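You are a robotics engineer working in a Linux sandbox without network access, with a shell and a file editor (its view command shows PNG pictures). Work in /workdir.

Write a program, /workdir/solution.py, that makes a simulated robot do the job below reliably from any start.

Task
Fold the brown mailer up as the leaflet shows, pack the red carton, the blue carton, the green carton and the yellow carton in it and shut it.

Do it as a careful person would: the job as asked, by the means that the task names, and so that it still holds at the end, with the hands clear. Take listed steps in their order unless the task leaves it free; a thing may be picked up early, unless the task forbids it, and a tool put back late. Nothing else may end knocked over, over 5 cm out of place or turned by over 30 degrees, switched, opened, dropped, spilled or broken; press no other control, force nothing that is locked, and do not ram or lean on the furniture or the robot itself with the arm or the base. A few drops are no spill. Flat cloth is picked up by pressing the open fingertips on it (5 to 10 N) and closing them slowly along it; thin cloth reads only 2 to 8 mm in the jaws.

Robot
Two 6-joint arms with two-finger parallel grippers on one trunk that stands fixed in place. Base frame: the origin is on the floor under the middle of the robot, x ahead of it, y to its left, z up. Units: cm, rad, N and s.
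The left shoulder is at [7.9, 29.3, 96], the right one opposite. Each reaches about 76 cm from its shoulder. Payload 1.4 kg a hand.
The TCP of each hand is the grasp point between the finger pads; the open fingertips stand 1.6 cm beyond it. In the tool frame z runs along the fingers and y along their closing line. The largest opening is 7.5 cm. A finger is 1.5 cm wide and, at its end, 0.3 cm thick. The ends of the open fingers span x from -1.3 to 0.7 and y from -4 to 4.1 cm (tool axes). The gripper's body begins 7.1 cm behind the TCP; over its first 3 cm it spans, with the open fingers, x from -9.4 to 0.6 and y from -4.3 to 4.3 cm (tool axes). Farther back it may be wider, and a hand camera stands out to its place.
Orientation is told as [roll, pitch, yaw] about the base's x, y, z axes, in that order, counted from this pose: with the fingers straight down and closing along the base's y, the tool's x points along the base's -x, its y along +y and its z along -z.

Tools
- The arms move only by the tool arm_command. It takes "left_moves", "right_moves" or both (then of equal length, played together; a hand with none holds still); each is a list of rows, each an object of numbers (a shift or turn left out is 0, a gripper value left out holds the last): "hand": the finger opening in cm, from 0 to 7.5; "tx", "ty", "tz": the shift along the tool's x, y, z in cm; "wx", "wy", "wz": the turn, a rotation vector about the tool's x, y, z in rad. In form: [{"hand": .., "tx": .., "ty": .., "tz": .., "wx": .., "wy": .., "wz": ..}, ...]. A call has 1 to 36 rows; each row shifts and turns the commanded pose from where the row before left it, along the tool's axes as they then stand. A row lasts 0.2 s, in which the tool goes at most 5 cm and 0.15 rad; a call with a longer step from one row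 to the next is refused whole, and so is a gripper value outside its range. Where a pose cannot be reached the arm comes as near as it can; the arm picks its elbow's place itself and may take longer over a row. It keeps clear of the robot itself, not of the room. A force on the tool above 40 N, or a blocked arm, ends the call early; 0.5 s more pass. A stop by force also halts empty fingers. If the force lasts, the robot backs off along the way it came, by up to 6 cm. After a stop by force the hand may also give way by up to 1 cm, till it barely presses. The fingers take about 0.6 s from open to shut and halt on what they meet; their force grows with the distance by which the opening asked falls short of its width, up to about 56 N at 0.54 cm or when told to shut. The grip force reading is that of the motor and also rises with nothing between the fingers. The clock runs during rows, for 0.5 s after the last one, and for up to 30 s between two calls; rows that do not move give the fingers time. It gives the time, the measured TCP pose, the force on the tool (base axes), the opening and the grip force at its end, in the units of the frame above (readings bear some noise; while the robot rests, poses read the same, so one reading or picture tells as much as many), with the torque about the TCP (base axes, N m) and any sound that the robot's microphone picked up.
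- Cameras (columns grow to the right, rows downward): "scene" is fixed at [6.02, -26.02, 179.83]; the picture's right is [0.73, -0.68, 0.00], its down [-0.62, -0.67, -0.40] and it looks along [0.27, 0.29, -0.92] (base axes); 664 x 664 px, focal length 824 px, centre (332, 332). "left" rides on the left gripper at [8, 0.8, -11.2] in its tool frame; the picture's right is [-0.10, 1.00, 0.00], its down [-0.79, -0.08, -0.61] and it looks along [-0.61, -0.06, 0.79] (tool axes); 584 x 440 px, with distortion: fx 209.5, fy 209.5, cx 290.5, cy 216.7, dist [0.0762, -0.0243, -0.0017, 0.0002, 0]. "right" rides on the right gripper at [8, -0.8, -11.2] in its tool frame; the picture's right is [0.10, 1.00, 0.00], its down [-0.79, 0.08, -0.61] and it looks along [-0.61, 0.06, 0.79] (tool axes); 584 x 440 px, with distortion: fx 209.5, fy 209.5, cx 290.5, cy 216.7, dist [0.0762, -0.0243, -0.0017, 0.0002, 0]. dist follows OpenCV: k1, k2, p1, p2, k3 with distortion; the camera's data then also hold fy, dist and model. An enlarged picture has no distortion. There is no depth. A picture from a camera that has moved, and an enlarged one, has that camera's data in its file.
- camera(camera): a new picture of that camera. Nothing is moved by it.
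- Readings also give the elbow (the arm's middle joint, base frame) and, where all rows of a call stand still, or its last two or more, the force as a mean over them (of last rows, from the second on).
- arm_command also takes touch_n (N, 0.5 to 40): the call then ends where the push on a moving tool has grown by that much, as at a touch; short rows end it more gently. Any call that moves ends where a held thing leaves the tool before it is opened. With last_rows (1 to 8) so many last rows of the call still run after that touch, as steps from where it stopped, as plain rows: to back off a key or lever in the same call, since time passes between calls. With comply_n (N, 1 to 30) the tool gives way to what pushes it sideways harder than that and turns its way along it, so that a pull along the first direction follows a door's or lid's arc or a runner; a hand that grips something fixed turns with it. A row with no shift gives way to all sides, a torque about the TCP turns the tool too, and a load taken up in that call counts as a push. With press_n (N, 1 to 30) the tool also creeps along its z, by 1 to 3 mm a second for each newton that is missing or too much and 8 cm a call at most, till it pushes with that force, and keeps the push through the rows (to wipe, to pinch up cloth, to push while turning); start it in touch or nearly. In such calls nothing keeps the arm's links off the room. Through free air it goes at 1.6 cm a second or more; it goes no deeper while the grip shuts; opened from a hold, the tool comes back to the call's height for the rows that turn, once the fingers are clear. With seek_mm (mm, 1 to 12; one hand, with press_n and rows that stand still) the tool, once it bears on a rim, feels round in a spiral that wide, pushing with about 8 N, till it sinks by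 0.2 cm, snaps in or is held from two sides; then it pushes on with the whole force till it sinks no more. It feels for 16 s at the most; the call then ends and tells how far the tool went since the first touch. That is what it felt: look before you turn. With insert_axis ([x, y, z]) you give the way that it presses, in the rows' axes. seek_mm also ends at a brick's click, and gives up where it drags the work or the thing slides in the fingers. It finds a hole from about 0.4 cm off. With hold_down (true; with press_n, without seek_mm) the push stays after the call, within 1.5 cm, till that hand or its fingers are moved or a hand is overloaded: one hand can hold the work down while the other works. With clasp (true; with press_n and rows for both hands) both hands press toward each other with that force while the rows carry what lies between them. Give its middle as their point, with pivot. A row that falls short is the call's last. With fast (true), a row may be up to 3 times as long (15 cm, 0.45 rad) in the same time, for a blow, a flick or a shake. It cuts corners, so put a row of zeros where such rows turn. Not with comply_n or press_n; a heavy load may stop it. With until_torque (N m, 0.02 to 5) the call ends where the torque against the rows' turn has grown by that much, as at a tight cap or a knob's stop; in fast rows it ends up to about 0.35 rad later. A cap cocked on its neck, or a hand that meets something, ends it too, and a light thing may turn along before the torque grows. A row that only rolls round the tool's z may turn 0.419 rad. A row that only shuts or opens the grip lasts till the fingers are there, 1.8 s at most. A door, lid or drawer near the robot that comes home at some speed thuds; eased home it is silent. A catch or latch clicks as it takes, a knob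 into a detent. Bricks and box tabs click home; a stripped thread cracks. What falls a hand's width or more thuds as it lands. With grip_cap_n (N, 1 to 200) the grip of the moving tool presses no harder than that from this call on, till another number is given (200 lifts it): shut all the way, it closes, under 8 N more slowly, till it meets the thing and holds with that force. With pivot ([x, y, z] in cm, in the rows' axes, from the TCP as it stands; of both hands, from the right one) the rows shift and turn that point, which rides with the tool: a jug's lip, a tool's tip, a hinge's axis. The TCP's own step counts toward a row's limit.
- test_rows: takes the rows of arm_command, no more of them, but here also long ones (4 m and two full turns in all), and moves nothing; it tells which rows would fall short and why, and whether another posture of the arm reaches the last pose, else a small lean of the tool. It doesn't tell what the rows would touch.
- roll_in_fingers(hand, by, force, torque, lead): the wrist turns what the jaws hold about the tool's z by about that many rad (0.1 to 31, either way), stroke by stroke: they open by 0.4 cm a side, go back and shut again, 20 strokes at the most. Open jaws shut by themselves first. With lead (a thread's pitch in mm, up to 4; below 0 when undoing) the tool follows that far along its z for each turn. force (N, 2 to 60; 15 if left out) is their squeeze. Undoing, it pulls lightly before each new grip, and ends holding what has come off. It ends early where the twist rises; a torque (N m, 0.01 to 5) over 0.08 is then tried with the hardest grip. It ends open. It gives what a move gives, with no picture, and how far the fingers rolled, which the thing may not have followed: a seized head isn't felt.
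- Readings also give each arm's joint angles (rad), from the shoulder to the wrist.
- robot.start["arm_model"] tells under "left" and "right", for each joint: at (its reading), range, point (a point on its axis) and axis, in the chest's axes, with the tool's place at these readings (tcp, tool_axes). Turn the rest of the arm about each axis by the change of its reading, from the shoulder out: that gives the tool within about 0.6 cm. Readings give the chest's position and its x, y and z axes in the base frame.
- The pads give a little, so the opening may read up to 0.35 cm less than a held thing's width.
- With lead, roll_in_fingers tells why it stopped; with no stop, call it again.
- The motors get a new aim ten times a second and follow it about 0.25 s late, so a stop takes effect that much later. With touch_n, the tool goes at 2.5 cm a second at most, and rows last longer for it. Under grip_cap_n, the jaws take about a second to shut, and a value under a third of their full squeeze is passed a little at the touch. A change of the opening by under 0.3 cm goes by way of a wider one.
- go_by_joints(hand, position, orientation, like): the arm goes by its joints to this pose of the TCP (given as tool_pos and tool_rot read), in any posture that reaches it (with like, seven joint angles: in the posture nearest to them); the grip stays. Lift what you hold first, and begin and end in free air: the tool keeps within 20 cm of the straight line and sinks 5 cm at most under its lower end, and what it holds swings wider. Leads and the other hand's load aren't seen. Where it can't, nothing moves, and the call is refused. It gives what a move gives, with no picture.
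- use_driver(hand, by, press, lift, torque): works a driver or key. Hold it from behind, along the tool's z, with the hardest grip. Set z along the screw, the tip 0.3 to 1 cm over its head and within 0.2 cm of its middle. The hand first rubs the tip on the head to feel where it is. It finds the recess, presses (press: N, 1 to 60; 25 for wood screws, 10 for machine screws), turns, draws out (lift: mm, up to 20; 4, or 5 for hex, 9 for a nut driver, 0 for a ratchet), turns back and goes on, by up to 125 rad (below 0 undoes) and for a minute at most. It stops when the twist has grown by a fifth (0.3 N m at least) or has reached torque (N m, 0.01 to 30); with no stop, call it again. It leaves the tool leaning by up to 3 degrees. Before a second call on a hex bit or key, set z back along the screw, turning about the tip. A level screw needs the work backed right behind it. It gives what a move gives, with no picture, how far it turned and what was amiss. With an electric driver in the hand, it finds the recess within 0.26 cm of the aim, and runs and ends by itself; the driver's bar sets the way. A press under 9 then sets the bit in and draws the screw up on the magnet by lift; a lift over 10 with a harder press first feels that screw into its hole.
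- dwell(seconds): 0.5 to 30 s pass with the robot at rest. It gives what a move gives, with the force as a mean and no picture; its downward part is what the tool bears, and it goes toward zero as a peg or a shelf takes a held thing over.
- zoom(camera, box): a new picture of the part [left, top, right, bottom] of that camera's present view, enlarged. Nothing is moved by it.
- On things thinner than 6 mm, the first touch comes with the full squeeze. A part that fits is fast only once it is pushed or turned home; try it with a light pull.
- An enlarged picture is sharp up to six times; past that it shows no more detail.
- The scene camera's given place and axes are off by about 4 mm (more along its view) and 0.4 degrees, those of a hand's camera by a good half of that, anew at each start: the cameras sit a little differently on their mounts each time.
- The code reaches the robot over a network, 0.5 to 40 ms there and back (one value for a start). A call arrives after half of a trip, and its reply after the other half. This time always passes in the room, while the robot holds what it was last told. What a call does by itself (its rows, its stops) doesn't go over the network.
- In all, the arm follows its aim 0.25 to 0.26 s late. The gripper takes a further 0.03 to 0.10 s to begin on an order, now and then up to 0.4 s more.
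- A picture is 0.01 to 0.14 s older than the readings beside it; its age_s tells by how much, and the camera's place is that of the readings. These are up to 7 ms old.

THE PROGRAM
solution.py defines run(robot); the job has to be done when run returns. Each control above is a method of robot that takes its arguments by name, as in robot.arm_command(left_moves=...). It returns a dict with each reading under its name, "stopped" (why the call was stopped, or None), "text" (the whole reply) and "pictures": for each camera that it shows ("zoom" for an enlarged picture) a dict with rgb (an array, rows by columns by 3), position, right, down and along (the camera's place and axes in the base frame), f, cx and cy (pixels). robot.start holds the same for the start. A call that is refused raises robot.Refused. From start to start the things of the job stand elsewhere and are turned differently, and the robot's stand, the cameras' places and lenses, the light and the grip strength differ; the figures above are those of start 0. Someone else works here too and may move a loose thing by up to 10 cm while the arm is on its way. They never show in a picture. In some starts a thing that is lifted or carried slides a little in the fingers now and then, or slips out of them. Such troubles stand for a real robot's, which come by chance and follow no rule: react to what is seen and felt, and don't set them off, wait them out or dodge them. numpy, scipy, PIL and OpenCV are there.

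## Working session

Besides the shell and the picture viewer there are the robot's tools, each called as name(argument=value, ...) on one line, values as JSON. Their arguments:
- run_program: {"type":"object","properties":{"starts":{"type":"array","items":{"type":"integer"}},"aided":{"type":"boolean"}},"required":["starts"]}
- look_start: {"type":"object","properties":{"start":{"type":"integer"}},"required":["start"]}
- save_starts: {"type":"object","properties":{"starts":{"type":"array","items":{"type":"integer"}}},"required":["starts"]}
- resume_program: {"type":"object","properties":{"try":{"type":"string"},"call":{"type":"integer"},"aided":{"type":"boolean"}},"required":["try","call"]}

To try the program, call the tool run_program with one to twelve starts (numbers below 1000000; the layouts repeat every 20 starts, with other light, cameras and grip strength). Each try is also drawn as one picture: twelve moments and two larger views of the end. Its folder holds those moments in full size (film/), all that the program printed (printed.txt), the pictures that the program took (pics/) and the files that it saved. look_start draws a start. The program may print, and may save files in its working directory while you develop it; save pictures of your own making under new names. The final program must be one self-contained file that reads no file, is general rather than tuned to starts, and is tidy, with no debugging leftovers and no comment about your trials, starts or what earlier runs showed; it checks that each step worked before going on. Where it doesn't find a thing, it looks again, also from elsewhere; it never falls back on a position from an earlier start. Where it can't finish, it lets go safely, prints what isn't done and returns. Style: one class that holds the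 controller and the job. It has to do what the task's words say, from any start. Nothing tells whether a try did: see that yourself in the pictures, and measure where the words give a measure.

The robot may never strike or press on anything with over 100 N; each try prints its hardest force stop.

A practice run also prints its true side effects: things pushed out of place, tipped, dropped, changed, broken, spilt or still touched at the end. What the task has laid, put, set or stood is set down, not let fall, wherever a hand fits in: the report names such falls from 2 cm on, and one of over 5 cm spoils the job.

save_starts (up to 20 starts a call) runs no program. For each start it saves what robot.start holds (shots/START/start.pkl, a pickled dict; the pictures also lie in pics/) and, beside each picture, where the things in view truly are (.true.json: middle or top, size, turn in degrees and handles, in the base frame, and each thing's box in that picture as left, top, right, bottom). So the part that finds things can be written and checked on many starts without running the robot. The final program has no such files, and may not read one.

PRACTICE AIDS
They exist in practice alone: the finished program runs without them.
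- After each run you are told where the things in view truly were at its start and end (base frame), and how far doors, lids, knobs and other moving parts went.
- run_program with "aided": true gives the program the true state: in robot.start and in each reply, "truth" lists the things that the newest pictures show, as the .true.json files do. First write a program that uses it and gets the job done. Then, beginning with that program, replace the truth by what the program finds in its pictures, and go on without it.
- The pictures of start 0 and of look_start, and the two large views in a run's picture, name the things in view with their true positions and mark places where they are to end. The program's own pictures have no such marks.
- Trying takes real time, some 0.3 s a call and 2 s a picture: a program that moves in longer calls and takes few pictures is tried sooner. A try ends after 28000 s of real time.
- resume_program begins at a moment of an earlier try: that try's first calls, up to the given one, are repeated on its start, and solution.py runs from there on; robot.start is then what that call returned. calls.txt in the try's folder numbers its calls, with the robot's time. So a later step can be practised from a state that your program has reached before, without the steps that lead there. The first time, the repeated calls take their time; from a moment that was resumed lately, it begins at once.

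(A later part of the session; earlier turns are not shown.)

```bash
cd /workdir; ls; wc -l src/*; cat src/a_head.py
```

```text
dev
pics
runs
shots
solution.py
src
start0
  167 src/a_head.py
   75 src/a_model.py
   11 src/a_see.py
  201 src/b_ctrl.py
   11 src/build.py
    0 src/c_see.py
  256 src/d_fold.py
  154 src/e_pack.py
   72 src/f_lid.py
  116 src/g_job.py
  104 src/z_dev.py
 1167 total
"""Folds a flat mailer into a box, packs four cartons in it and shuts it.

Lengths are in cm, forces in N, and angles in degrees (joint angles in rad).

The box frame has its origin on the table under the middle of the mailer's base:
u points to the lid, v to the left, z up.  Every move is written for the left
hand in that frame and is mirrored in v for the right hand.  A hand's pose is
that of the point between its fingertips.
"""
import re
from collections import namedtuple
from itertools import product
from types import SimpleNamespace

import cv2
import numpy as np
from scipy.ndimage import map_coordinates
from scipy.optimize import least_squares
from scipy.spatial.transform import Rotation

LEFT, RIGHT = SIDES = (1, -1)
NAME = {LEFT: 'left', RIGHT: 'right'}
U, V, Z = np.eye(3)
TABLE = 74.0

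# The robot.
DOWN = np.diag([-1.0, 1.0, -1.0])               # tool axes with the fingers straight down
TIP = 1.6                                       # fingertips beyond the TCP
JOINTS = [0, 1, 3, 4, 5, 6]                     # the joints that move
STIFFNESS = np.array([250, 380, 250, 12, 10, 10.0])         # of the servos, N m / rad
FRICTION = np.array([0.4, 1.0, 0.8, 0.09, 0.08, 0.08])      # of the joints, N m
FLEX = np.radians([0.04, 0.04, 0.04, 0.5, 0.5, 0.5])        # unread bending, rad / N m

# The mailer.
CARD = 0.3                                      # thickness
HALF_U, HALF_V = 5.15, 8.83                     # half the base
WALL, LID, EAR = 5.5, 9.9, 4.72                 # lengths from hinge to far end
EAR_V, WING_V = 8.5, 7.72                       # hinges of the ears and of the lid's wings
BACK_HINGE = np.array([HALF_U, 0, CARD / 2])
END = {'back': 1, 'front': -1}

# The cartons.
COLOURS = ('red', 'blue', 'green', 'yellow')
CARTON = np.array([6.2, 3.2, 2.0])

# A waypoint of a hand: tip, axes, opening and the force it is to exert.  None keeps the last.
Way = namedtuple('Way', 'p R grip force', defaults=(None,) * 4)


def vec(*values):
    return np.array(values, float)


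def unit(vector):
    return vector / (np.linalg.norm(vector, axis=-1, keepdims=True) + 1e-12)


def cos(angle):
    return np.cos(np.radians(angle))


def sin(angle):
    return np.sin(np.radians(angle))


def rotation(vector):
    """The matrix of a rotation vector in rad."""
    return cv2.Rodrigues(np.array(vector, float))[0]


def rotation_vector(matrix):
    return Rotation.from_matrix(matrix).as_rotvec()


def turn(x=0.0, y=0.0, z=0.0):
    """The matrix of a rotation vector in degrees."""
    return rotation(np.radians([x, y, z]))


def frame(pose):
    """Origin and axes of something that lies on the table at (x, y, yaw)."""
    return vec(pose[0], pose[1], TABLE), turn(z=pose[2])


def stance(yaw=0.0, ahead=0.0, inward=0.0):
    """Tool axes: turned by yaw, then the fingers leant to point ahead and inward."""
    return turn(y=-ahead) @ turn(x=-inward) @ turn(z=yaw) @ DOWN


def arc(centre, start, toward, radius, angle):
    """The point at `angle` on a circle that begins along `start` and bends `toward`."""
    return centre + radius * (cos(angle) * start + sin(angle) * toward)


def swung(way, pivot, matrix):
    """A waypoint turned about a pivot."""
    return way._replace(p=pivot + matrix @ (way.p - pivot), R=matrix @ way.R)


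def pads(first, second, pointing, force=None):
    """The waypoint that puts one fingertip on each of two points."""
    y = unit(second - first)
    z = unit(pointing - y * (pointing @ y))
    return Way((first + second) / 2, np.column_stack([np.cross(y, z), y, z]),
               min(np.linalg.norm(second - first), 7.5), force)


def forward(arm, q):
    """Tip, tool axes, joint points and joint axes of an arm's nominal model."""
    R, shift, points, axes = np.eye(3), np.zeros(3), [], []
    for point, axis, angle in zip(arm.points, arm.axes, q - arm.home_q):
        step = rotation(axis * angle)
        points.append(R @ point + shift)
        axes.append(R @ axis)
        shift, R = shift + R @ (point - step @ point), R @ step
    return R @ arm.home_p + shift, R @ arm.home_R, np.array(points), np.array(axes)


def inverse(arm, p, R, q, margin=1.0):
    """Joint angles that put the tip at p and the axes as near R as the limits allow.

    Also gives by how many degrees the axes are missed.
    """
    low = arm.limits[:, 0] + margin * vec(0.05, 0.05, 0.75, 0.1, 0.1, 0.1)
    high = arm.limits[:, 1] - margin * vec(0.05, 0.05, 0.05, 0.1, 0.1, 0.1)
    q = np.clip(q, low, high)
    for _ in range(60):
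        tip, tool, points, axes = forward(arm, q)
        error = np.r_[p - tip, 2 * rotation_vector(R @ tool.T)]
        jacobian = np.r_[np.cross(axes, tip - points).T, 2 * axes.T]
        for _ in range(3):
            step = np.linalg.solve(jacobian.T @ jacobian + 0.02 * np.eye(6), jacobian.T @ error)
            stuck = ((q <= low) & (step < 0)) | ((q >= high) & (step > 0))
            if not stuck.any():
                break
            jacobian[:, stuck] = 0
        size = np.abs(step).max()
        q = np.clip(q + step * 0.3 / max(size, 0.3), low, high)
        if size < 5e-4:
            break
    return q, np.degrees(np.linalg.norm(error) / 2)


def joint_error(arm, q, fit):
    """True minus read joint angles: offsets, and bending under the arm's own weight."""
    tip, R, points, axes = forward(arm, q)
    masses = vec(0, 1.47, 0.98, 0.47, 0.4, 0.7)
    centres = np.array([points[0], points[1:3].mean(0), points[2:4].mean(0), points[4], points[5],
                        tip + R @ vec(-4.4, 0, -10.6)])
    levers = np.array([masses[j:] @ (centres[j:] - points[j]) for j in range(6)])
    torque = (np.cross(levers, -0.0981 * Z) * axes).sum(1)
    return np.radians(fit[:6]) + (FLEX + np.radians(fit[6:12])) * torque


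def stand_error(fit):
    """Rotation and shift from an arm's nominal base frame to the true one."""
    R, middle = turn(*fit[15:18]), vec(35, 0, TABLE)
    return R, middle - R @ middle + fit[12:15]


def true_pose(arm, q, fit):
    """Where tip and tool axes really are when the joints read q."""
    p, R = forward(arm, q + joint_error(arm, q, fit))[:2]
    tilt, shift = stand_error(fit)
    return tilt @ p + shift, tilt @ R
```

```bash
cd /workdir; cat src/a_model.py src/a_see.py src/b_ctrl.py
```

```text
def between(first, second, part):
    """The waypoint a part of the way from one to another."""
    return Way(first.p + part * (second.p - first.p),
               rotation(part * rotation_vector(second.R @ first.R.T)) @ first.R, second.grip)


def corners(middle, half):
    return middle + np.array(list(product((-1, 1), repeat=3))) * half


def hand_parts(grip):
    """The corners of the convex parts of a hand, in its tool axes from the tip."""
    sections = [(0, -0.55, 0.2), (-2.7, -3.15, 0.75), (-4.8, -5.3, 1.5), (-6.6, -9.4, 2.2), (-7.8, -9.4, 2.4)]
    parts = [np.array([(x, side * (grip / 2 + y), z) for z, back, thick in pair for x in (0.6, back) for y in (0, thick)])
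             for side in SIDES for pair in zip(sections, sections[1:])]
    return parts + [corners(vec(-4.4, 0, -8.6), vec(5, 4.3, 0.8)), corners(vec(-4.4, 0, -16), vec(3.2, 3.2, 7)),
                    corners(vec(8.7, 0, -13.8), vec(1.4, 2, 1.4)), corners(vec(3, 0, -13.8), vec(5, 1, 0.8))]


def hand_points(grip):
    """Points all over a hand, in its tool axes from the tip."""
    return np.vstack([(part + part[:, None]).reshape(-1, 3) / 2 for part in hand_parts(grip)])


# A box that stands on the table: its (x, y, yaw) and its length, width and height.
Block = namedtuple('Block', 'pose size')


def block_points(block):
    origin, axes = frame(block.pose)
    return origin + np.array(list(product((-0.5, 0, 0.5), (-0.5, 0, 0.5), (0, 1)))) * block.size @ axes.T


def gap(points, block):
    """How far the nearest of some points is outside a block."""
    origin, axes = frame(block.pose)
    return (np.abs((points - origin) @ axes) - block.size * vec(0.5, 0.5, 1)).max(1).min()


# A panel of the flat blank: what it hangs on, a point and the axis of that hinge, and its outline.
Panel = namedtuple('Panel', 'parent pivot axis outline')


def make_panels():
    def flat(*points):
        return np.array([(u, v, 0.0) for u, v in points])

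    def doubled(mirror, *points):
        return np.r_[flat(*points), flat(*points)[::-1] * (1 - 2 * mirror)]
    panels = {
        'base': Panel(None, None, None, doubled(V, (-HALF_U, HALF_V), (HALF_U, HALF_V))),
        'front': Panel('base', -HALF_U * U, V, doubled(V, (-HALF_U, 8.53), (-10.62, 8.53), (-10.62, 1.08),
                                                       (-10.08, 0.93), (-9.6, 0.4))),
        'back': Panel('base', HALF_U * U, -V, doubled(V, (HALF_U, 8.53), (10.65, 8.53))),
        'lid': Panel('back', 10.65 * U, -V, doubled(V, (10.65, 7.75), (20.55, 7.75))),
        'tuck': Panel('lid', 20.55 * U, -V, doubled(V, (20.55, 7.25), (23.15, 7.25), (24, 7.08), (24.72, 6.6),
                                                    (25.2, 5.88), (25.37, 5.03)))}
    ear = flat((10.43, 8.53), (10.27, 10.75), (8.83, 13.22), (5.8, 13.22), (5.42, 12.85), (5.42, 8.53))
    wing = flat((10.87, 7.75), (11, 8.4), (11.35, 9.2), (11.85, 9.9), (12.8, 10.8), (13.85, 11.55), (15, 12.3),
                (18.25, 12.3), (19.85, 7.75))
    for s in SIDES:
        for name, parent, v, outline in (
                ('front ear', 'front', EAR_V, ear * (1 - 2 * U)), ('back ear', 'back', EAR_V, ear),
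                ('outer', 'base', HALF_V, doubled(U, (HALF_U, HALF_V), (5.28, 9.4), (5.28, 14.38))),
                ('top', ('outer', s), 14.33, doubled(U, (4.87, 14.38), (4.84, 15))),
                ('inner', ('top', s), 15, doubled(U, (4.84, 15), (4.56, 20.31), (1, 20.31), (0.8, 20.6))),
                ('wing', 'lid', WING_V, wing)):
            panels[name, s] = Panel(parent, s * v * V, s * U, outline * vec(1, s, 1))
    return panels


PANELS = make_panels()
HINGES = list(PANELS)[1:]


# A camera: place, axes (right, down, along), focal length, centre, distortion and picture size.
Camera = namedtuple('Camera', 'p R f centre dist size')


def camera_of(picture):
    axes = np.column_stack([picture['right'], picture['down'], picture['along']])
    return Camera(np.array(picture['position'], float), Rotation.from_matrix(axes).as_matrix(),
                  vec(picture['f'], picture.get('fy', picture['f'])), vec(picture['cx'], picture['cy']) - 0.5,
                  picture.get('dist'), np.array(picture['rgb'].shape[1::-1]))


class MailerJob:
    """The controller of the two arms and the job they do.

    A step that meets trouble raises InterruptedError and is tried again; one that
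    cannot be done raises RuntimeError, which ends the job.
    """

    def __init__(self, robot):
        self.robot = robot
        self.reading = robot.start
        self.arm = {s: self.make_arm(s) for s in SIDES}
        for s in SIDES:
            self.accept_pose(s)
        self.scene = camera_of(robot.start['pictures']['scene'])
        self.box = np.zeros(3)                  # x, y and yaw of the mailer
        self.work = np.zeros(3)                 # where it is folded and packed
        self.fold = dict.fromkeys(HINGES, 0.0)  # its hinges' angles
        self.latched = set()                    # sides whose tab has clicked home
        self.cartons = {}                       # colour: where that carton was last seen
        self.table = None                       # corners of the area known to be table
        self.clicks = 0

    # ------------------------------------------------------------------ controller

    def make_arm(self, s):
        """An arm's model and state.  `fit` holds its calibration."""
        model = self.reading['arm_model'][NAME[s]]
        chest = np.array(self.reading['chest position'])
        tool = Rotation.from_matrix(np.transpose(model['tool_axes'])).as_matrix()
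        lens = camera_of(self.reading['pictures'][NAME[s]])
        p, R = self.read_pose(s)
        return SimpleNamespace(
            home_q=np.array(model['at'])[JOINTS], limits=np.array(model['range'])[JOINTS],
            points=np.array(model['point'])[JOINTS] + chest, axes=unit(np.array(model['axis'])[JOINTS]),
            home_p=chest + model['tcp'] + TIP * tool[:, 2], home_R=tool, fit=np.zeros(24),
            lens=lens._replace(p=R.T @ (lens.p - p), R=R.T @ lens.R),
            aim=Way(grip=min(self.width(s), 7.5), force=np.zeros(3)), holds=None, way_out=[])

    def read_pose(self, s):
        R = Rotation.from_euler('xyz', self.reading[NAME[s] + '_tool_rot']).as_matrix() @ DOWN
        return self.reading[NAME[s] + '_tool_pos'] + TIP * R[:, 2], R

    def read_joints(self, s):
        guess = np.array(self.reading[NAME[s] + '_joint angles'])[JOINTS]
        return inverse(self.arm[s], *self.read_pose(s), guess, margin=-1)[0]

    def width(self, s):
        return self.reading[NAME[s] + '_gripper_width']

    def load(self, s, q, force):
        """The joint torques with which a fingertip exerts a force."""
        tip, _, points, axes = forward(self.arm[s], q)
        return np.cross(axes, tip - points) @ force / 100

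    def hand_pose(self, s):
        """Where a hand really is, in the base frame."""
        arm, q = self.arm[s], self.read_joints(s)
        return true_pose(arm, q - FLEX * self.load(s, q, arm.aim.force), arm.fit)

    def accept_pose(self, s):
        """Takes the pose that a hand has as the one it was sent to."""
        arm = self.arm[s]
        arm.aim = Way(*self.hand_pose(s), arm.aim.grip, np.zeros(3))
        arm.q, arm.sent, arm.lead = self.read_joints(s), Way(*self.read_pose(s)), np.zeros(6)

    def to_base(self, s, way):
        """A waypoint in a hand's mirrored box frame, given in the base frame."""
        origin, axes = frame(self.box)
        mirror = vec(1, s, 1)
        p, R, force = (None if part is None else axes * mirror @ part for part in (way.p, way.R, way.force))
        return Way(None if p is None else origin + p, None if R is None else R * mirror, way.grip, force)

    def to_box(self, s, p, R=DOWN):
        """A pose in the base frame, given as a waypoint in a hand's mirrored box frame."""
        origin, axes = frame(self.box)
        mirror = vec(1, s, 1)
        return Way((p - origin) @ axes * mirror, (axes * mirror).T @ R * mirror)

    def tip(self, s):
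        return self.to_box(s, *self.hand_pose(s)).p

    def aim(self, s):
        return self.to_box(s, *self.arm[s].aim[:2])

    def solve(self, s, p, R, q):
        """True joint angles for a pose in the base frame, and the degrees by which it is missed."""
        tilt, shift = stand_error(self.arm[s].fit)
        return inverse(self.arm[s], tilt.T @ (p - shift), tilt.T @ R, q)

    def strain(self, s, way):
        """By how many degrees a hand's axes must give way for it to reach a waypoint."""
        return self.solve(s, *self.to_base(s, way)[:2], vec(0.3, 0.5, 1.6, 0.8, 1.57, 0))[1]

    def plan(self, s, ways, step):
        """Commanded tip, axes and opening, row by row, that take a hand through waypoints."""
        arm, commands = self.arm[s], []
        for way in ways:
            old = arm.aim
            new = arm.aim = Way(*(a if b is None else b for a, b in zip(old, self.to_base(s, way))))
            swing = rotation_vector(new.R @ old.R.T)
            count = int(np.ceil(max(1, np.linalg.norm(new.p - old.p) / step,
                                    np.linalg.norm(swing) / (0.125 * min(1, step)),
                                    np.linalg.norm(new.force - old.force) / 4)))
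            notches = int(abs(new.grip - old.grip) / 0.32)      # the jaws make no smaller steps
            if not notches:
                arm.aim = new._replace(grip=old.grip)
            for part in np.arange(1, count + 1) / count:
                grip = old.grip + (new.grip - old.grip) * np.ceil(part * notches) / max(notches, 1)
                q = self.solve(s, old.p + part * (new.p - old.p), rotation(part * swing) @ old.R, arm.q)[0]
                arm.lead = np.clip(arm.lead + 3 * (q - arm.q), -FRICTION / STIFFNESS, FRICTION / STIFFNESS)
                arm.q = q
                push = self.load(s, q, old.force + part * (new.force - old.force)) * (1 / STIFFNESS + FLEX)
                order = q - joint_error(arm, q, arm.fit) + arm.lead + push
                order = np.clip(order, arm.limits[:, 0] + 0.02, arm.limits[:, 1] - 0.02)
                commands.append(Way(*forward(arm, order)[:2], round(float(np.clip(grip, 0, 7.5)), 2)))
        return commands

    def rows(self, s, commands):
        """The rows of arm_command for a list of commands, each with its place in that list."""
        arm, rows = self.arm[s], []
        for index, (p, R, grip, _) in enumerate(commands):
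            old_p, old_R, old_grip, _ = arm.sent
            shift = p - TIP * R[:, 2] - (old_p - TIP * old_R[:, 2])
            swing = rotation_vector(old_R.T @ R)
            count = int(np.ceil(max(1, np.linalg.norm(shift) / 4.95, np.linalg.norm(swing) / 0.148)))
            for k in range(count):
                values = np.r_[shift @ old_R @ rotation(swing * k / count), swing] / count
                row = dict(zip(('tx', 'ty', 'tz', 'wx', 'wy', 'wz'), values.tolist()))
                rows.append((index, row if grip == old_grip else dict(row, hand=grip)))
            arm.sent = Way(p, R, grip)
        return rows

    def move(self, ways, step=4.0, wait=0.0, carrying=False, **options):
        """Takes each hand in `ways` through its waypoints at `step` cm a row, then waits."""
        commands = {s: self.plan(s, ways[s], step) for s in ways}
        count = max(map(len, commands.values())) + round(wait / 0.2)
        commands = {s: (found + found[-1:] * count)[:count] for s, found in commands.items()}
        done = stops = 0
        while done < count:
            rows = {s: self.rows(s, found[done:]) for s, found in commands.items()}
            trouble, row = self.play({s: [row for _, row in found] for s, found in rows.items()}, options)
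            if not trouble:
                return
            stops += 1
            if 'left the tool' not in trouble or carrying or stops > 8:
                for s in ways:
                    self.accept_pose(s)
                raise InterruptedError(trouble)
            for s in ways:
                self.arm[s].sent = Way(*self.read_pose(s))
            done += min(found[min(row, len(found) - 1)][0] for found in rows.values())

    def play(self, rows, options):
        """Sends rows to the robot.  Gives why it stopped, if it did, and in which row."""
        count = max(map(len, rows.values()))
        for first in range(0, count, 36):
            last = min(first + 36, count)
            moves = {NAME[s] + '_moves': (found + [{'tx': 0.0}] * count)[first:last] for s, found in rows.items()}
            self.reading = self.robot.arm_command(**moves, **options)
            text = self.reading['text']
            self.clicks += text.count('click')
            short = re.search(r'out of reach.*', text)
            trouble = self.reading['stopped'] or (short and short.group())
            if trouble:
                row = re.search(r'row (\d+)', trouble)
                return trouble, (first + int(row.group(1)) if row else last) - 1
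        return None, count

    def go(self, s, *ways, **options):
        self.move({s: ways}, **options)

    def settle(self, s, way, **options):
        """Goes to a waypoint in free air; gives the force that makes up for what it is missed by."""
        trim = np.zeros(3)
        for _ in range(3):
            self.go(s, way._replace(force=trim), **options)
            miss = (way.p - self.tip(s)) * vec(1, 1, 0)
            if np.linalg.norm(miss) < 0.12:
                break
            trim = np.clip(trim + 1.8 * miss, -1.5, 1.5)
        return trim

    def approach(self, s, *ways):
        """Goes through free air to the work, and notes the way to come back by."""
        self.arm[s].way_out = [Way(way.p, way.R) for way in reversed(ways)]
        self.go(s, *ways)

    def withdraw(self, s):
        """Lets go of whatever a hand holds or presses, and takes it back to where it watches from."""
        arm = self.arm[s]
        if arm.aim.force.any():
            self.go(s, Way(force=0 * Z))
        if arm.holds in ('front', 'lid', 'ear'):
            self.go(s, Way(grip=4.0), wait=0.4)
        ways, arm.holds, arm.way_out = arm.way_out, None, []
        watch = Way(vec(0, 24, 14), stance(inward=30), 7.5)
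        if ways:
            self.go(s, ways[0], step=1.5)
        if ways or np.linalg.norm(self.aim(s).p - watch.p) > 3:
            self.go(s, *ways[1:], watch)
```

```bash
cd /workdir; cat src/d_fold.py
```

```text
    # ------------------------------------------------------------------ holding the mailer

    def press_down(self, s, u, v):
        """Holds the mailer by pressing a flat part of it on the table."""
        if self.arm[s].holds == (u, v):
            return
        self.withdraw(s)
        R, p = stance(inward=8), vec(u, v, CARD)
        self.approach(s, Way(p + 11 * Z + 2 * V, R, 0), Way(p + 1.5 * Z, R))
        self.go(s, Way(p), Way(force=-23 * Z), step=0.5)
        self.arm[s].holds = (u, v)

    def pinch(self, s, part):
        """Shuts the fingers and checks that card is between them."""
        self.arm[s].holds = part
        self.go(s, Way(grip=0), wait=0.6)
        if not 0.12 < self.width(s) < 0.8:
            raise InterruptedError(f'the fingers missed the {part}')

    def carry(self, s, pose):
        """Slides the pinched mailer to a pose."""
        way = self.aim(s)
        self.box = np.array(pose)
        self.go(s, way, step=0.8, carrying=True)

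    def hold_front(self, s):
        """Holds the mailer in its place by its upright front wall."""
        if self.arm[s].holds == 'front' and self.width(s) > 0.12:
            return
        self.free_hands()
        R, hinge = stance(-90, inward=42), vec(-HALF_U, 2.5, CARD / 2)
        p = arc(hinge, -U, Z, 3.5, self.fold['front'])
        self.approach(s, Way(vec(-6, 14, 12), stance(-70, inward=35), 4), Way(p + 4 * Z, R))
        self.go(s, Way(p), step=1.5)
        self.pinch(s, 'front')
        self.carry(s, self.work)
        self.go(s, Way(force=-12 * Z))
        self.look()

    def lid_grip(self, angle, out=0.0):
        """The pinch on the side of the lid, or `out` cm short of it, with the back wall at an angle."""
        R = stance(-90, inward=70)
        way = Way(vec(HALF_U, 6.2, 8) - out * R[:, 2], R)
        way = swung(way, BACK_HINGE + WALL * Z, turn(y=-self.fold['lid']))
        return swung(way, BACK_HINGE, turn(y=90 - angle))

    def hold_lid(self, s):
        """Pinches the upright lid between its hinge and its wing."""
        if self.arm[s].holds == 'lid' and self.width(s) > 0.12:
            return
        self.free_hands()
        angle = self.fold['back']
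        self.approach(s, self.lid_grip(angle, 11)._replace(grip=5))
        self.go(s, self.lid_grip(angle), step=2)
        self.pinch(s, 'lid')

    def free_hands(self):
        """Takes both hands off the mailer, and looks how it lies then."""
        busy = any(self.arm[s].way_out for s in SIDES)
        for s in sorted(SIDES, key=lambda s: self.arm[s].holds is not None):
            self.withdraw(s)
        if busy:
            self.look()

    # ------------------------------------------------------------------ back and front walls

    def pry_ear(self, s, push):
        """Lifts a back ear off the table by the friction of a fingertip pushed against its edge."""
        def at(radius, angle):
            return arc(vec(7.3, EAR_V + 0.25, 0), V, Z, radius, angle)
        self.approach(s, Way(at(EAR + 0.8, 0) + 6 * Z, stance(), 0))
        self.go(s, Way(at(EAR + 0.7, 0) + Z), step=2)
        self.go(s, Way(at(EAR + 0.5, 0)), Way(force=-4.5 * Z), step=0.4)
        self.move({s: [Way(at(EAR, 0), force=vec(0, -min(push, 8), -4.5))],
                   -s: [Way(force=vec(0, -0.35 * push, -24))]}, step=0.4, wait=0.4)
        self.go(s, *[Way(at(EAR, a), force=-np.interp(a, [27, 42], [push, 3.2]) * V)
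                     for a in (7, 15, 22, 28, 35, 42)], step=0.35, wait=1)
        self.move({s: [Way(at(EAR + 1, 0) + 3.7 * Z, force=0 * Z)], -s: [Way(force=-23 * Z)]}, step=1)

    def lift_back(self, s, attempt):
        """Starts the back wall's crease by its ear, and draws the blank to the work place by it."""
        ear = ('back ear', s)
        self.press_down(-s, 6.5, 5)
        if self.fold[ear] < 13:
            self.pry_ear(s, 10.5 + min(attempt, 4) / 2 if self.fold[ear] < 5 else 5)
            self.withdraw(s)
            self.look(ear)
            if self.fold[ear] < 13:
                raise InterruptedError('the ear slipped off the finger')

        def lower_finger(p, R, grip):
            return Way(p - R[:, 1] * grip / 2, R, grip)
        flat, R = stance(inward=30), stance(ahead=-15, inward=30)
        p = arc(vec(7, EAR_V, CARD / 2), V, Z, 1.5, 60)
        R = stance(ahead=-15 + self.strain(s, Way(p, R)), inward=30)
        self.approach(s, lower_finger(vec(7, 14.8, 5), flat, 4))
        self.go(s, lower_finger(vec(7, 13.8, 0.6), flat, 4), step=1.5)
        self.go(s, lower_finger(vec(7, 12, 0.6), flat, 4), *[lower_finger(p, R, g) for g in (4, 3, 2, 1, 0)], step=0.8)
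        self.pinch(s, 'ear')
        self.withdraw(-s)

        def raised(angle, out=0):
            return swung(Way(p - out * R[:, 2], R), BACK_HINGE, turn(y=-angle))
        self.go(s, *map(raised, np.linspace(10, 68, 6)), step=0.6, wait=4, carrying=True)
        self.go(s, *map(raised, (57, 46, 36)), step=0.8, carrying=True)
        self.arm[s].way_out = [raised(36, 7)]
        self.carry(s, self.work)
        self.fold.update({'back': 35, ear: 30})

    def crease(self, s, wall, touch, angle):
        """Presses a wall down to an angle and keeps it there while the crease sets."""
        end, way = END[wall], touch(4.7, angle, 1)
        force, held = 10, 0
        for _ in range(10):
            self.go(s, way._replace(force=force * turn(y=-15 * end) @ way.force), step=1, wait=1)
            u, _, z = arc(0, end * U, Z, 4.7, angle) + self.tip(s) - way.p
            short = angle - np.degrees(np.arctan2(z, end * u))
            force = np.clip(force + np.clip(1.1 * short, -4, 7), 4, 31)
            held += short < 2
            if held == 4:
                break

    def fold_back(self, s, angle):
        """Folds the back wall far over, so that it springs back to upright."""
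        def touch(radius, angle, force=0.0, v=-3, inward=8, ahead=0):
            normal = arc(0, Z, -U, 1, angle)
            p = arc(BACK_HINGE + v * V, U, Z, radius, angle) + 0.6 * U - CARD / 2 * normal
            return Way(p, stance(0, ahead, inward), 0, force * normal)
        self.press_down(-s, -1, 17)
        self.look()
        start = self.fold['back'] + 0.7 * self.fold['lid'] - 13
        self.approach(s, touch(17, start + 20, 0, 18, 50, 25), touch(17, start, 0, 13, 50, 28))
        self.go(s, touch(17, start, 0, 5.8, 50, 28), step=2.5)
        self.go(s, *[touch(17, a, 0, 5.8, 50, (110 - a) / 3.3) for a in np.linspace(start, 86, 5)[1:]], step=1.5)
        self.arm[s].way_out = [Way(vec(11, 5, 11), stance(inward=25)), Way(vec(10, 19, 13))]
        self.go(s, touch(16, 88, 0, 2, 35, -3), touch(11, 90, 0, -2, 28, -4), touch(9, 94, 1, -3, 26, -4), step=1.5)
        self.go(s, touch(8, 100, 2, inward=22), touch(8, 110, 2.2, inward=16), touch(7.5, 120, 2.3),
                touch(6, 130, 2.7), touch(4.9, 137, 4), step=1)
        self.crease(s, 'back', touch, angle)
        self.go(s, touch(5, 140), touch(6.5, 122), touch(8.3, 102), touch(9.5, 82, 0, 0, 22), step=1.2)
        self.fold.update({'back': 86, ('back ear', LEFT): -25, ('back ear', RIGHT): -25})

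    def lift_front(self, s):
        """Starts the front wall's crease: the other hand tips the blank back, so that it can be pinched."""
        def grip(slope, angle, out=0, height=0):
            hinge = arc(BACK_HINGE + 3.5 * V + height * Z, -U, Z, 2 * HALF_U, slope)
            return Way(arc(hinge, -U, Z, 3.2 + out, angle), stance(-90, 90 - max(angle, 48), 20))
        self.hold_lid(-s)
        self.carry(-s, self.work)
        back = self.fold['back']
        self.go(-s, *[self.lid_grip(back - tilt) for tilt in (10, 20, 30, 40)], step=1, carrying=True)
        self.arm[-s].way_out = [self.lid_grip(back - 40, 11)]
        self.approach(s, Way(vec(-9, 15, 14), stance(-60, 25, 25), 6), grip(35, 35, 6))
        self.go(s, grip(35, 35), step=1.2)
        self.pinch(s, 'front')
        self.withdraw(-s)
        self.go(s, grip(35, 48), grip(22, 60), grip(10, 75), grip(4, 90), grip(2, 102), step=0.8, wait=3, carrying=True)
        self.go(s, grip(1, 85), grip(0, 70), grip(0, 60), step=0.9, carrying=True)
        self.arm[s].way_out = [grip(0, 62, 5), Way(vec(-8, 15, 13), stance(-60, 15, 25))]
        self.fold['front'] = 52

    def fold_front(self, s, angle):
        """Folds the front wall far over, so that it springs back to upright."""
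        def touch(radius, angle, force=0.0):
            normal = arc(0, Z, U, 1, angle)
            p = arc(vec(-HALF_U, -3.5, CARD / 2), -U, Z, radius, angle) - 0.25 * U - CARD / 2 * normal + 0.2 * Z
            return Way(p, stance(-90, np.interp(angle, [55, 100], [20, 10]), 20), 0, force * normal)
        self.press_down(-s, -1, 17)
        self.look()
        start = touch(4.8, self.fold['front'] - 20)
        self.approach(s, Way(vec(-8, 14, 13), stance(-60, 15, 25), 0), Way(start.p + vec(0, 2, 6), start.R))
        self.go(s, start, step=2)
        self.go(s, *[touch(4.8, a, np.interp(a, [60, 135], [1, 5]))
                     for a in np.linspace(self.fold['front'], 135, 5)], step=0.9)
        self.crease(s, 'front', touch, angle)
        self.go(s, *[touch(4.8, a) for a in (135, 110, 85, 65)], step=1.2)
        self.fold.update({'front': 86, ('front ear', LEFT): -25, ('front ear', RIGHT): -25})

    # ------------------------------------------------------------------ ears and side walls

    def fold_ear(self, s, wall, angle):
        """Pushes an ear round its hinge with the shut fingers."""
        end, ear = END[wall], (wall + ' ear', s)
        up = arc(0, end * U, Z, 1, self.fold[wall])
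        inside = np.cross(up, end * V)
        hinge = vec(end * HALF_U, EAR_V, CARD / 2) + 2.4 * up

        def touch(a):
            p = arc(hinge, V, inside, 3.4, a) - arc(0, inside, -V, 0.5, a)
            if wall == 'front':
                return Way(p, stance(-90, inward=35), 0)
            return Way(p, turn(z=np.interp(a, [-30, 20, 120], [-8, 10, 55])) @ stance(inward=47), 0)

        def push(a):
            return touch(a)._replace(force=arc(0, inside, -V, 1.3, a))
        self.hold_front(-s)
        first = min(self.fold[ear], 60)
        start = touch(max(first - 25, -65))
        self.approach(s, Way(start.p + vec(0, 5, 6), start.R, 0))
        self.go(s, Way(start.p + vec(end, 2.5, 1.5)), start, step=2)
        self.go(s, *map(push, np.linspace(first, angle, 8)), step=1, wait=3)
        self.go(s, touch(110)._replace(force=0 * Z), touch(80), touch(50), step=1.5)
        self.arm[s].way_out = [Way(touch(50).p + vec(0, 4, 5), touch(50).R)]
        self.fold[ear] = 75

    def roll_wall(self, s):
        """Raises a side flap and rolls its end over the ears and down into the box."""
        u, ahead = -2.3, 18
        foot, knee = vec(u, HALF_V, CARD / 2), vec(u, HALF_V, WALL + CARD / 2)

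        def touch(hinge, radius, angle, inward, force):
            normal = arc(0, Z, -V, 1, angle)
            return Way(arc(hinge, V, Z, radius, angle) - 0.35 * normal,
                       stance(0, ahead * min(angle / 60, 1), inward), 0, force * normal)
        self.hold_front(-s)
        held = self.aim(-s)
        self.approach(s, Way(vec(u, 24, 6), stance(inward=45), 0))
        if self.fold['outer', s] < 12:
            self.go(-s, Way(force=0 * Z), swung(Way(held.p + 1.5 * Z, held.R), HALF_V * V, turn(x=-3)), step=1)
        self.go(s, Way(vec(u, 22, 0.5)), Way(vec(u, 18.5, 0.5)), step=1.5)
        self.go(-s, held, Way(force=-12 * Z), step=1)
        self.look()
        self.go(s, *[touch(foot, 9.5, a, lean, 1.4) for a, lean in ((20, 45), (40, 45), (60, 40), (78, 30), (95, 25))], step=1)
        self.arm[s].way_out = [Way(vec(u - 2, 9, 12), stance(0, ahead)), Way(vec(-4, 18, 14))]
        self.go(s, touch(knee, 4.2, 120, 30, 2.3), step=0.7)
        # One fingertip goes on round with the flap's end, while the other backs the outer wall.
        pointing = stance(0, ahead)[:, 2]
        for a, v, z in ((145, 9.3, 5), (170, 9.2, 4), (195, 9.2, 3.2), (210, 9.1, 2.8), (225, 9.1, 2.5),
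                        (240, 9.1, 2.3), (255, 9.1, 2.1)):
            inner = touch(knee, 4.2, a, 0, 2.5) if a < 180 else touch(knee - 0.63 * V, 3.6, a, 0, 2.5)
            self.go(s, pads(inner.p, vec(u, v, z), pointing, inner.force * Z), step=0.7)
        self.fold.update({('outer', s): 90, ('top', s): 80, ('inner', s): 100,
                          ('front ear', s): 90, ('back ear', s): 90})
        self.go(s, Way(vec(u, 8.5, 1.6), stance(0, ahead), 0, 0 * Z), step=0.3, wait=0.6, grip_cap_n=12)
        clicks = self.clicks
        for force in (12, 20, 28):
            if self.clicks == clicks:
                self.go(s, Way(force=-force * Z), wait=0.6)
        self.go(s, Way(force=0 * Z), Way(grip=3), wait=0.4, grip_cap_n=200)

    def press_tab(self, s):
        """Presses on the top of a rolled side wall, to drive its tab into the slot."""
        R, p = stance(inward=30), vec(-3, 8.3, 5.75)
        self.approach(s, Way(p + vec(0, 2, 5), R, 0))
        trim = self.settle(s, Way(p + 0.7 * Z), step=1.5)
        self.go(s, Way(p), Way(force=trim + vec(0, -1, -10)), step=0.4, wait=0.6)

    def fold_side(self, s):
        clicks = self.clicks
        if self.fold['top', s] + self.fold['inner', s] < 165:
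            self.roll_wall(s)
        else:
            self.press_tab(s)
        if self.clicks > clicks:
            self.latched.add(s)
```

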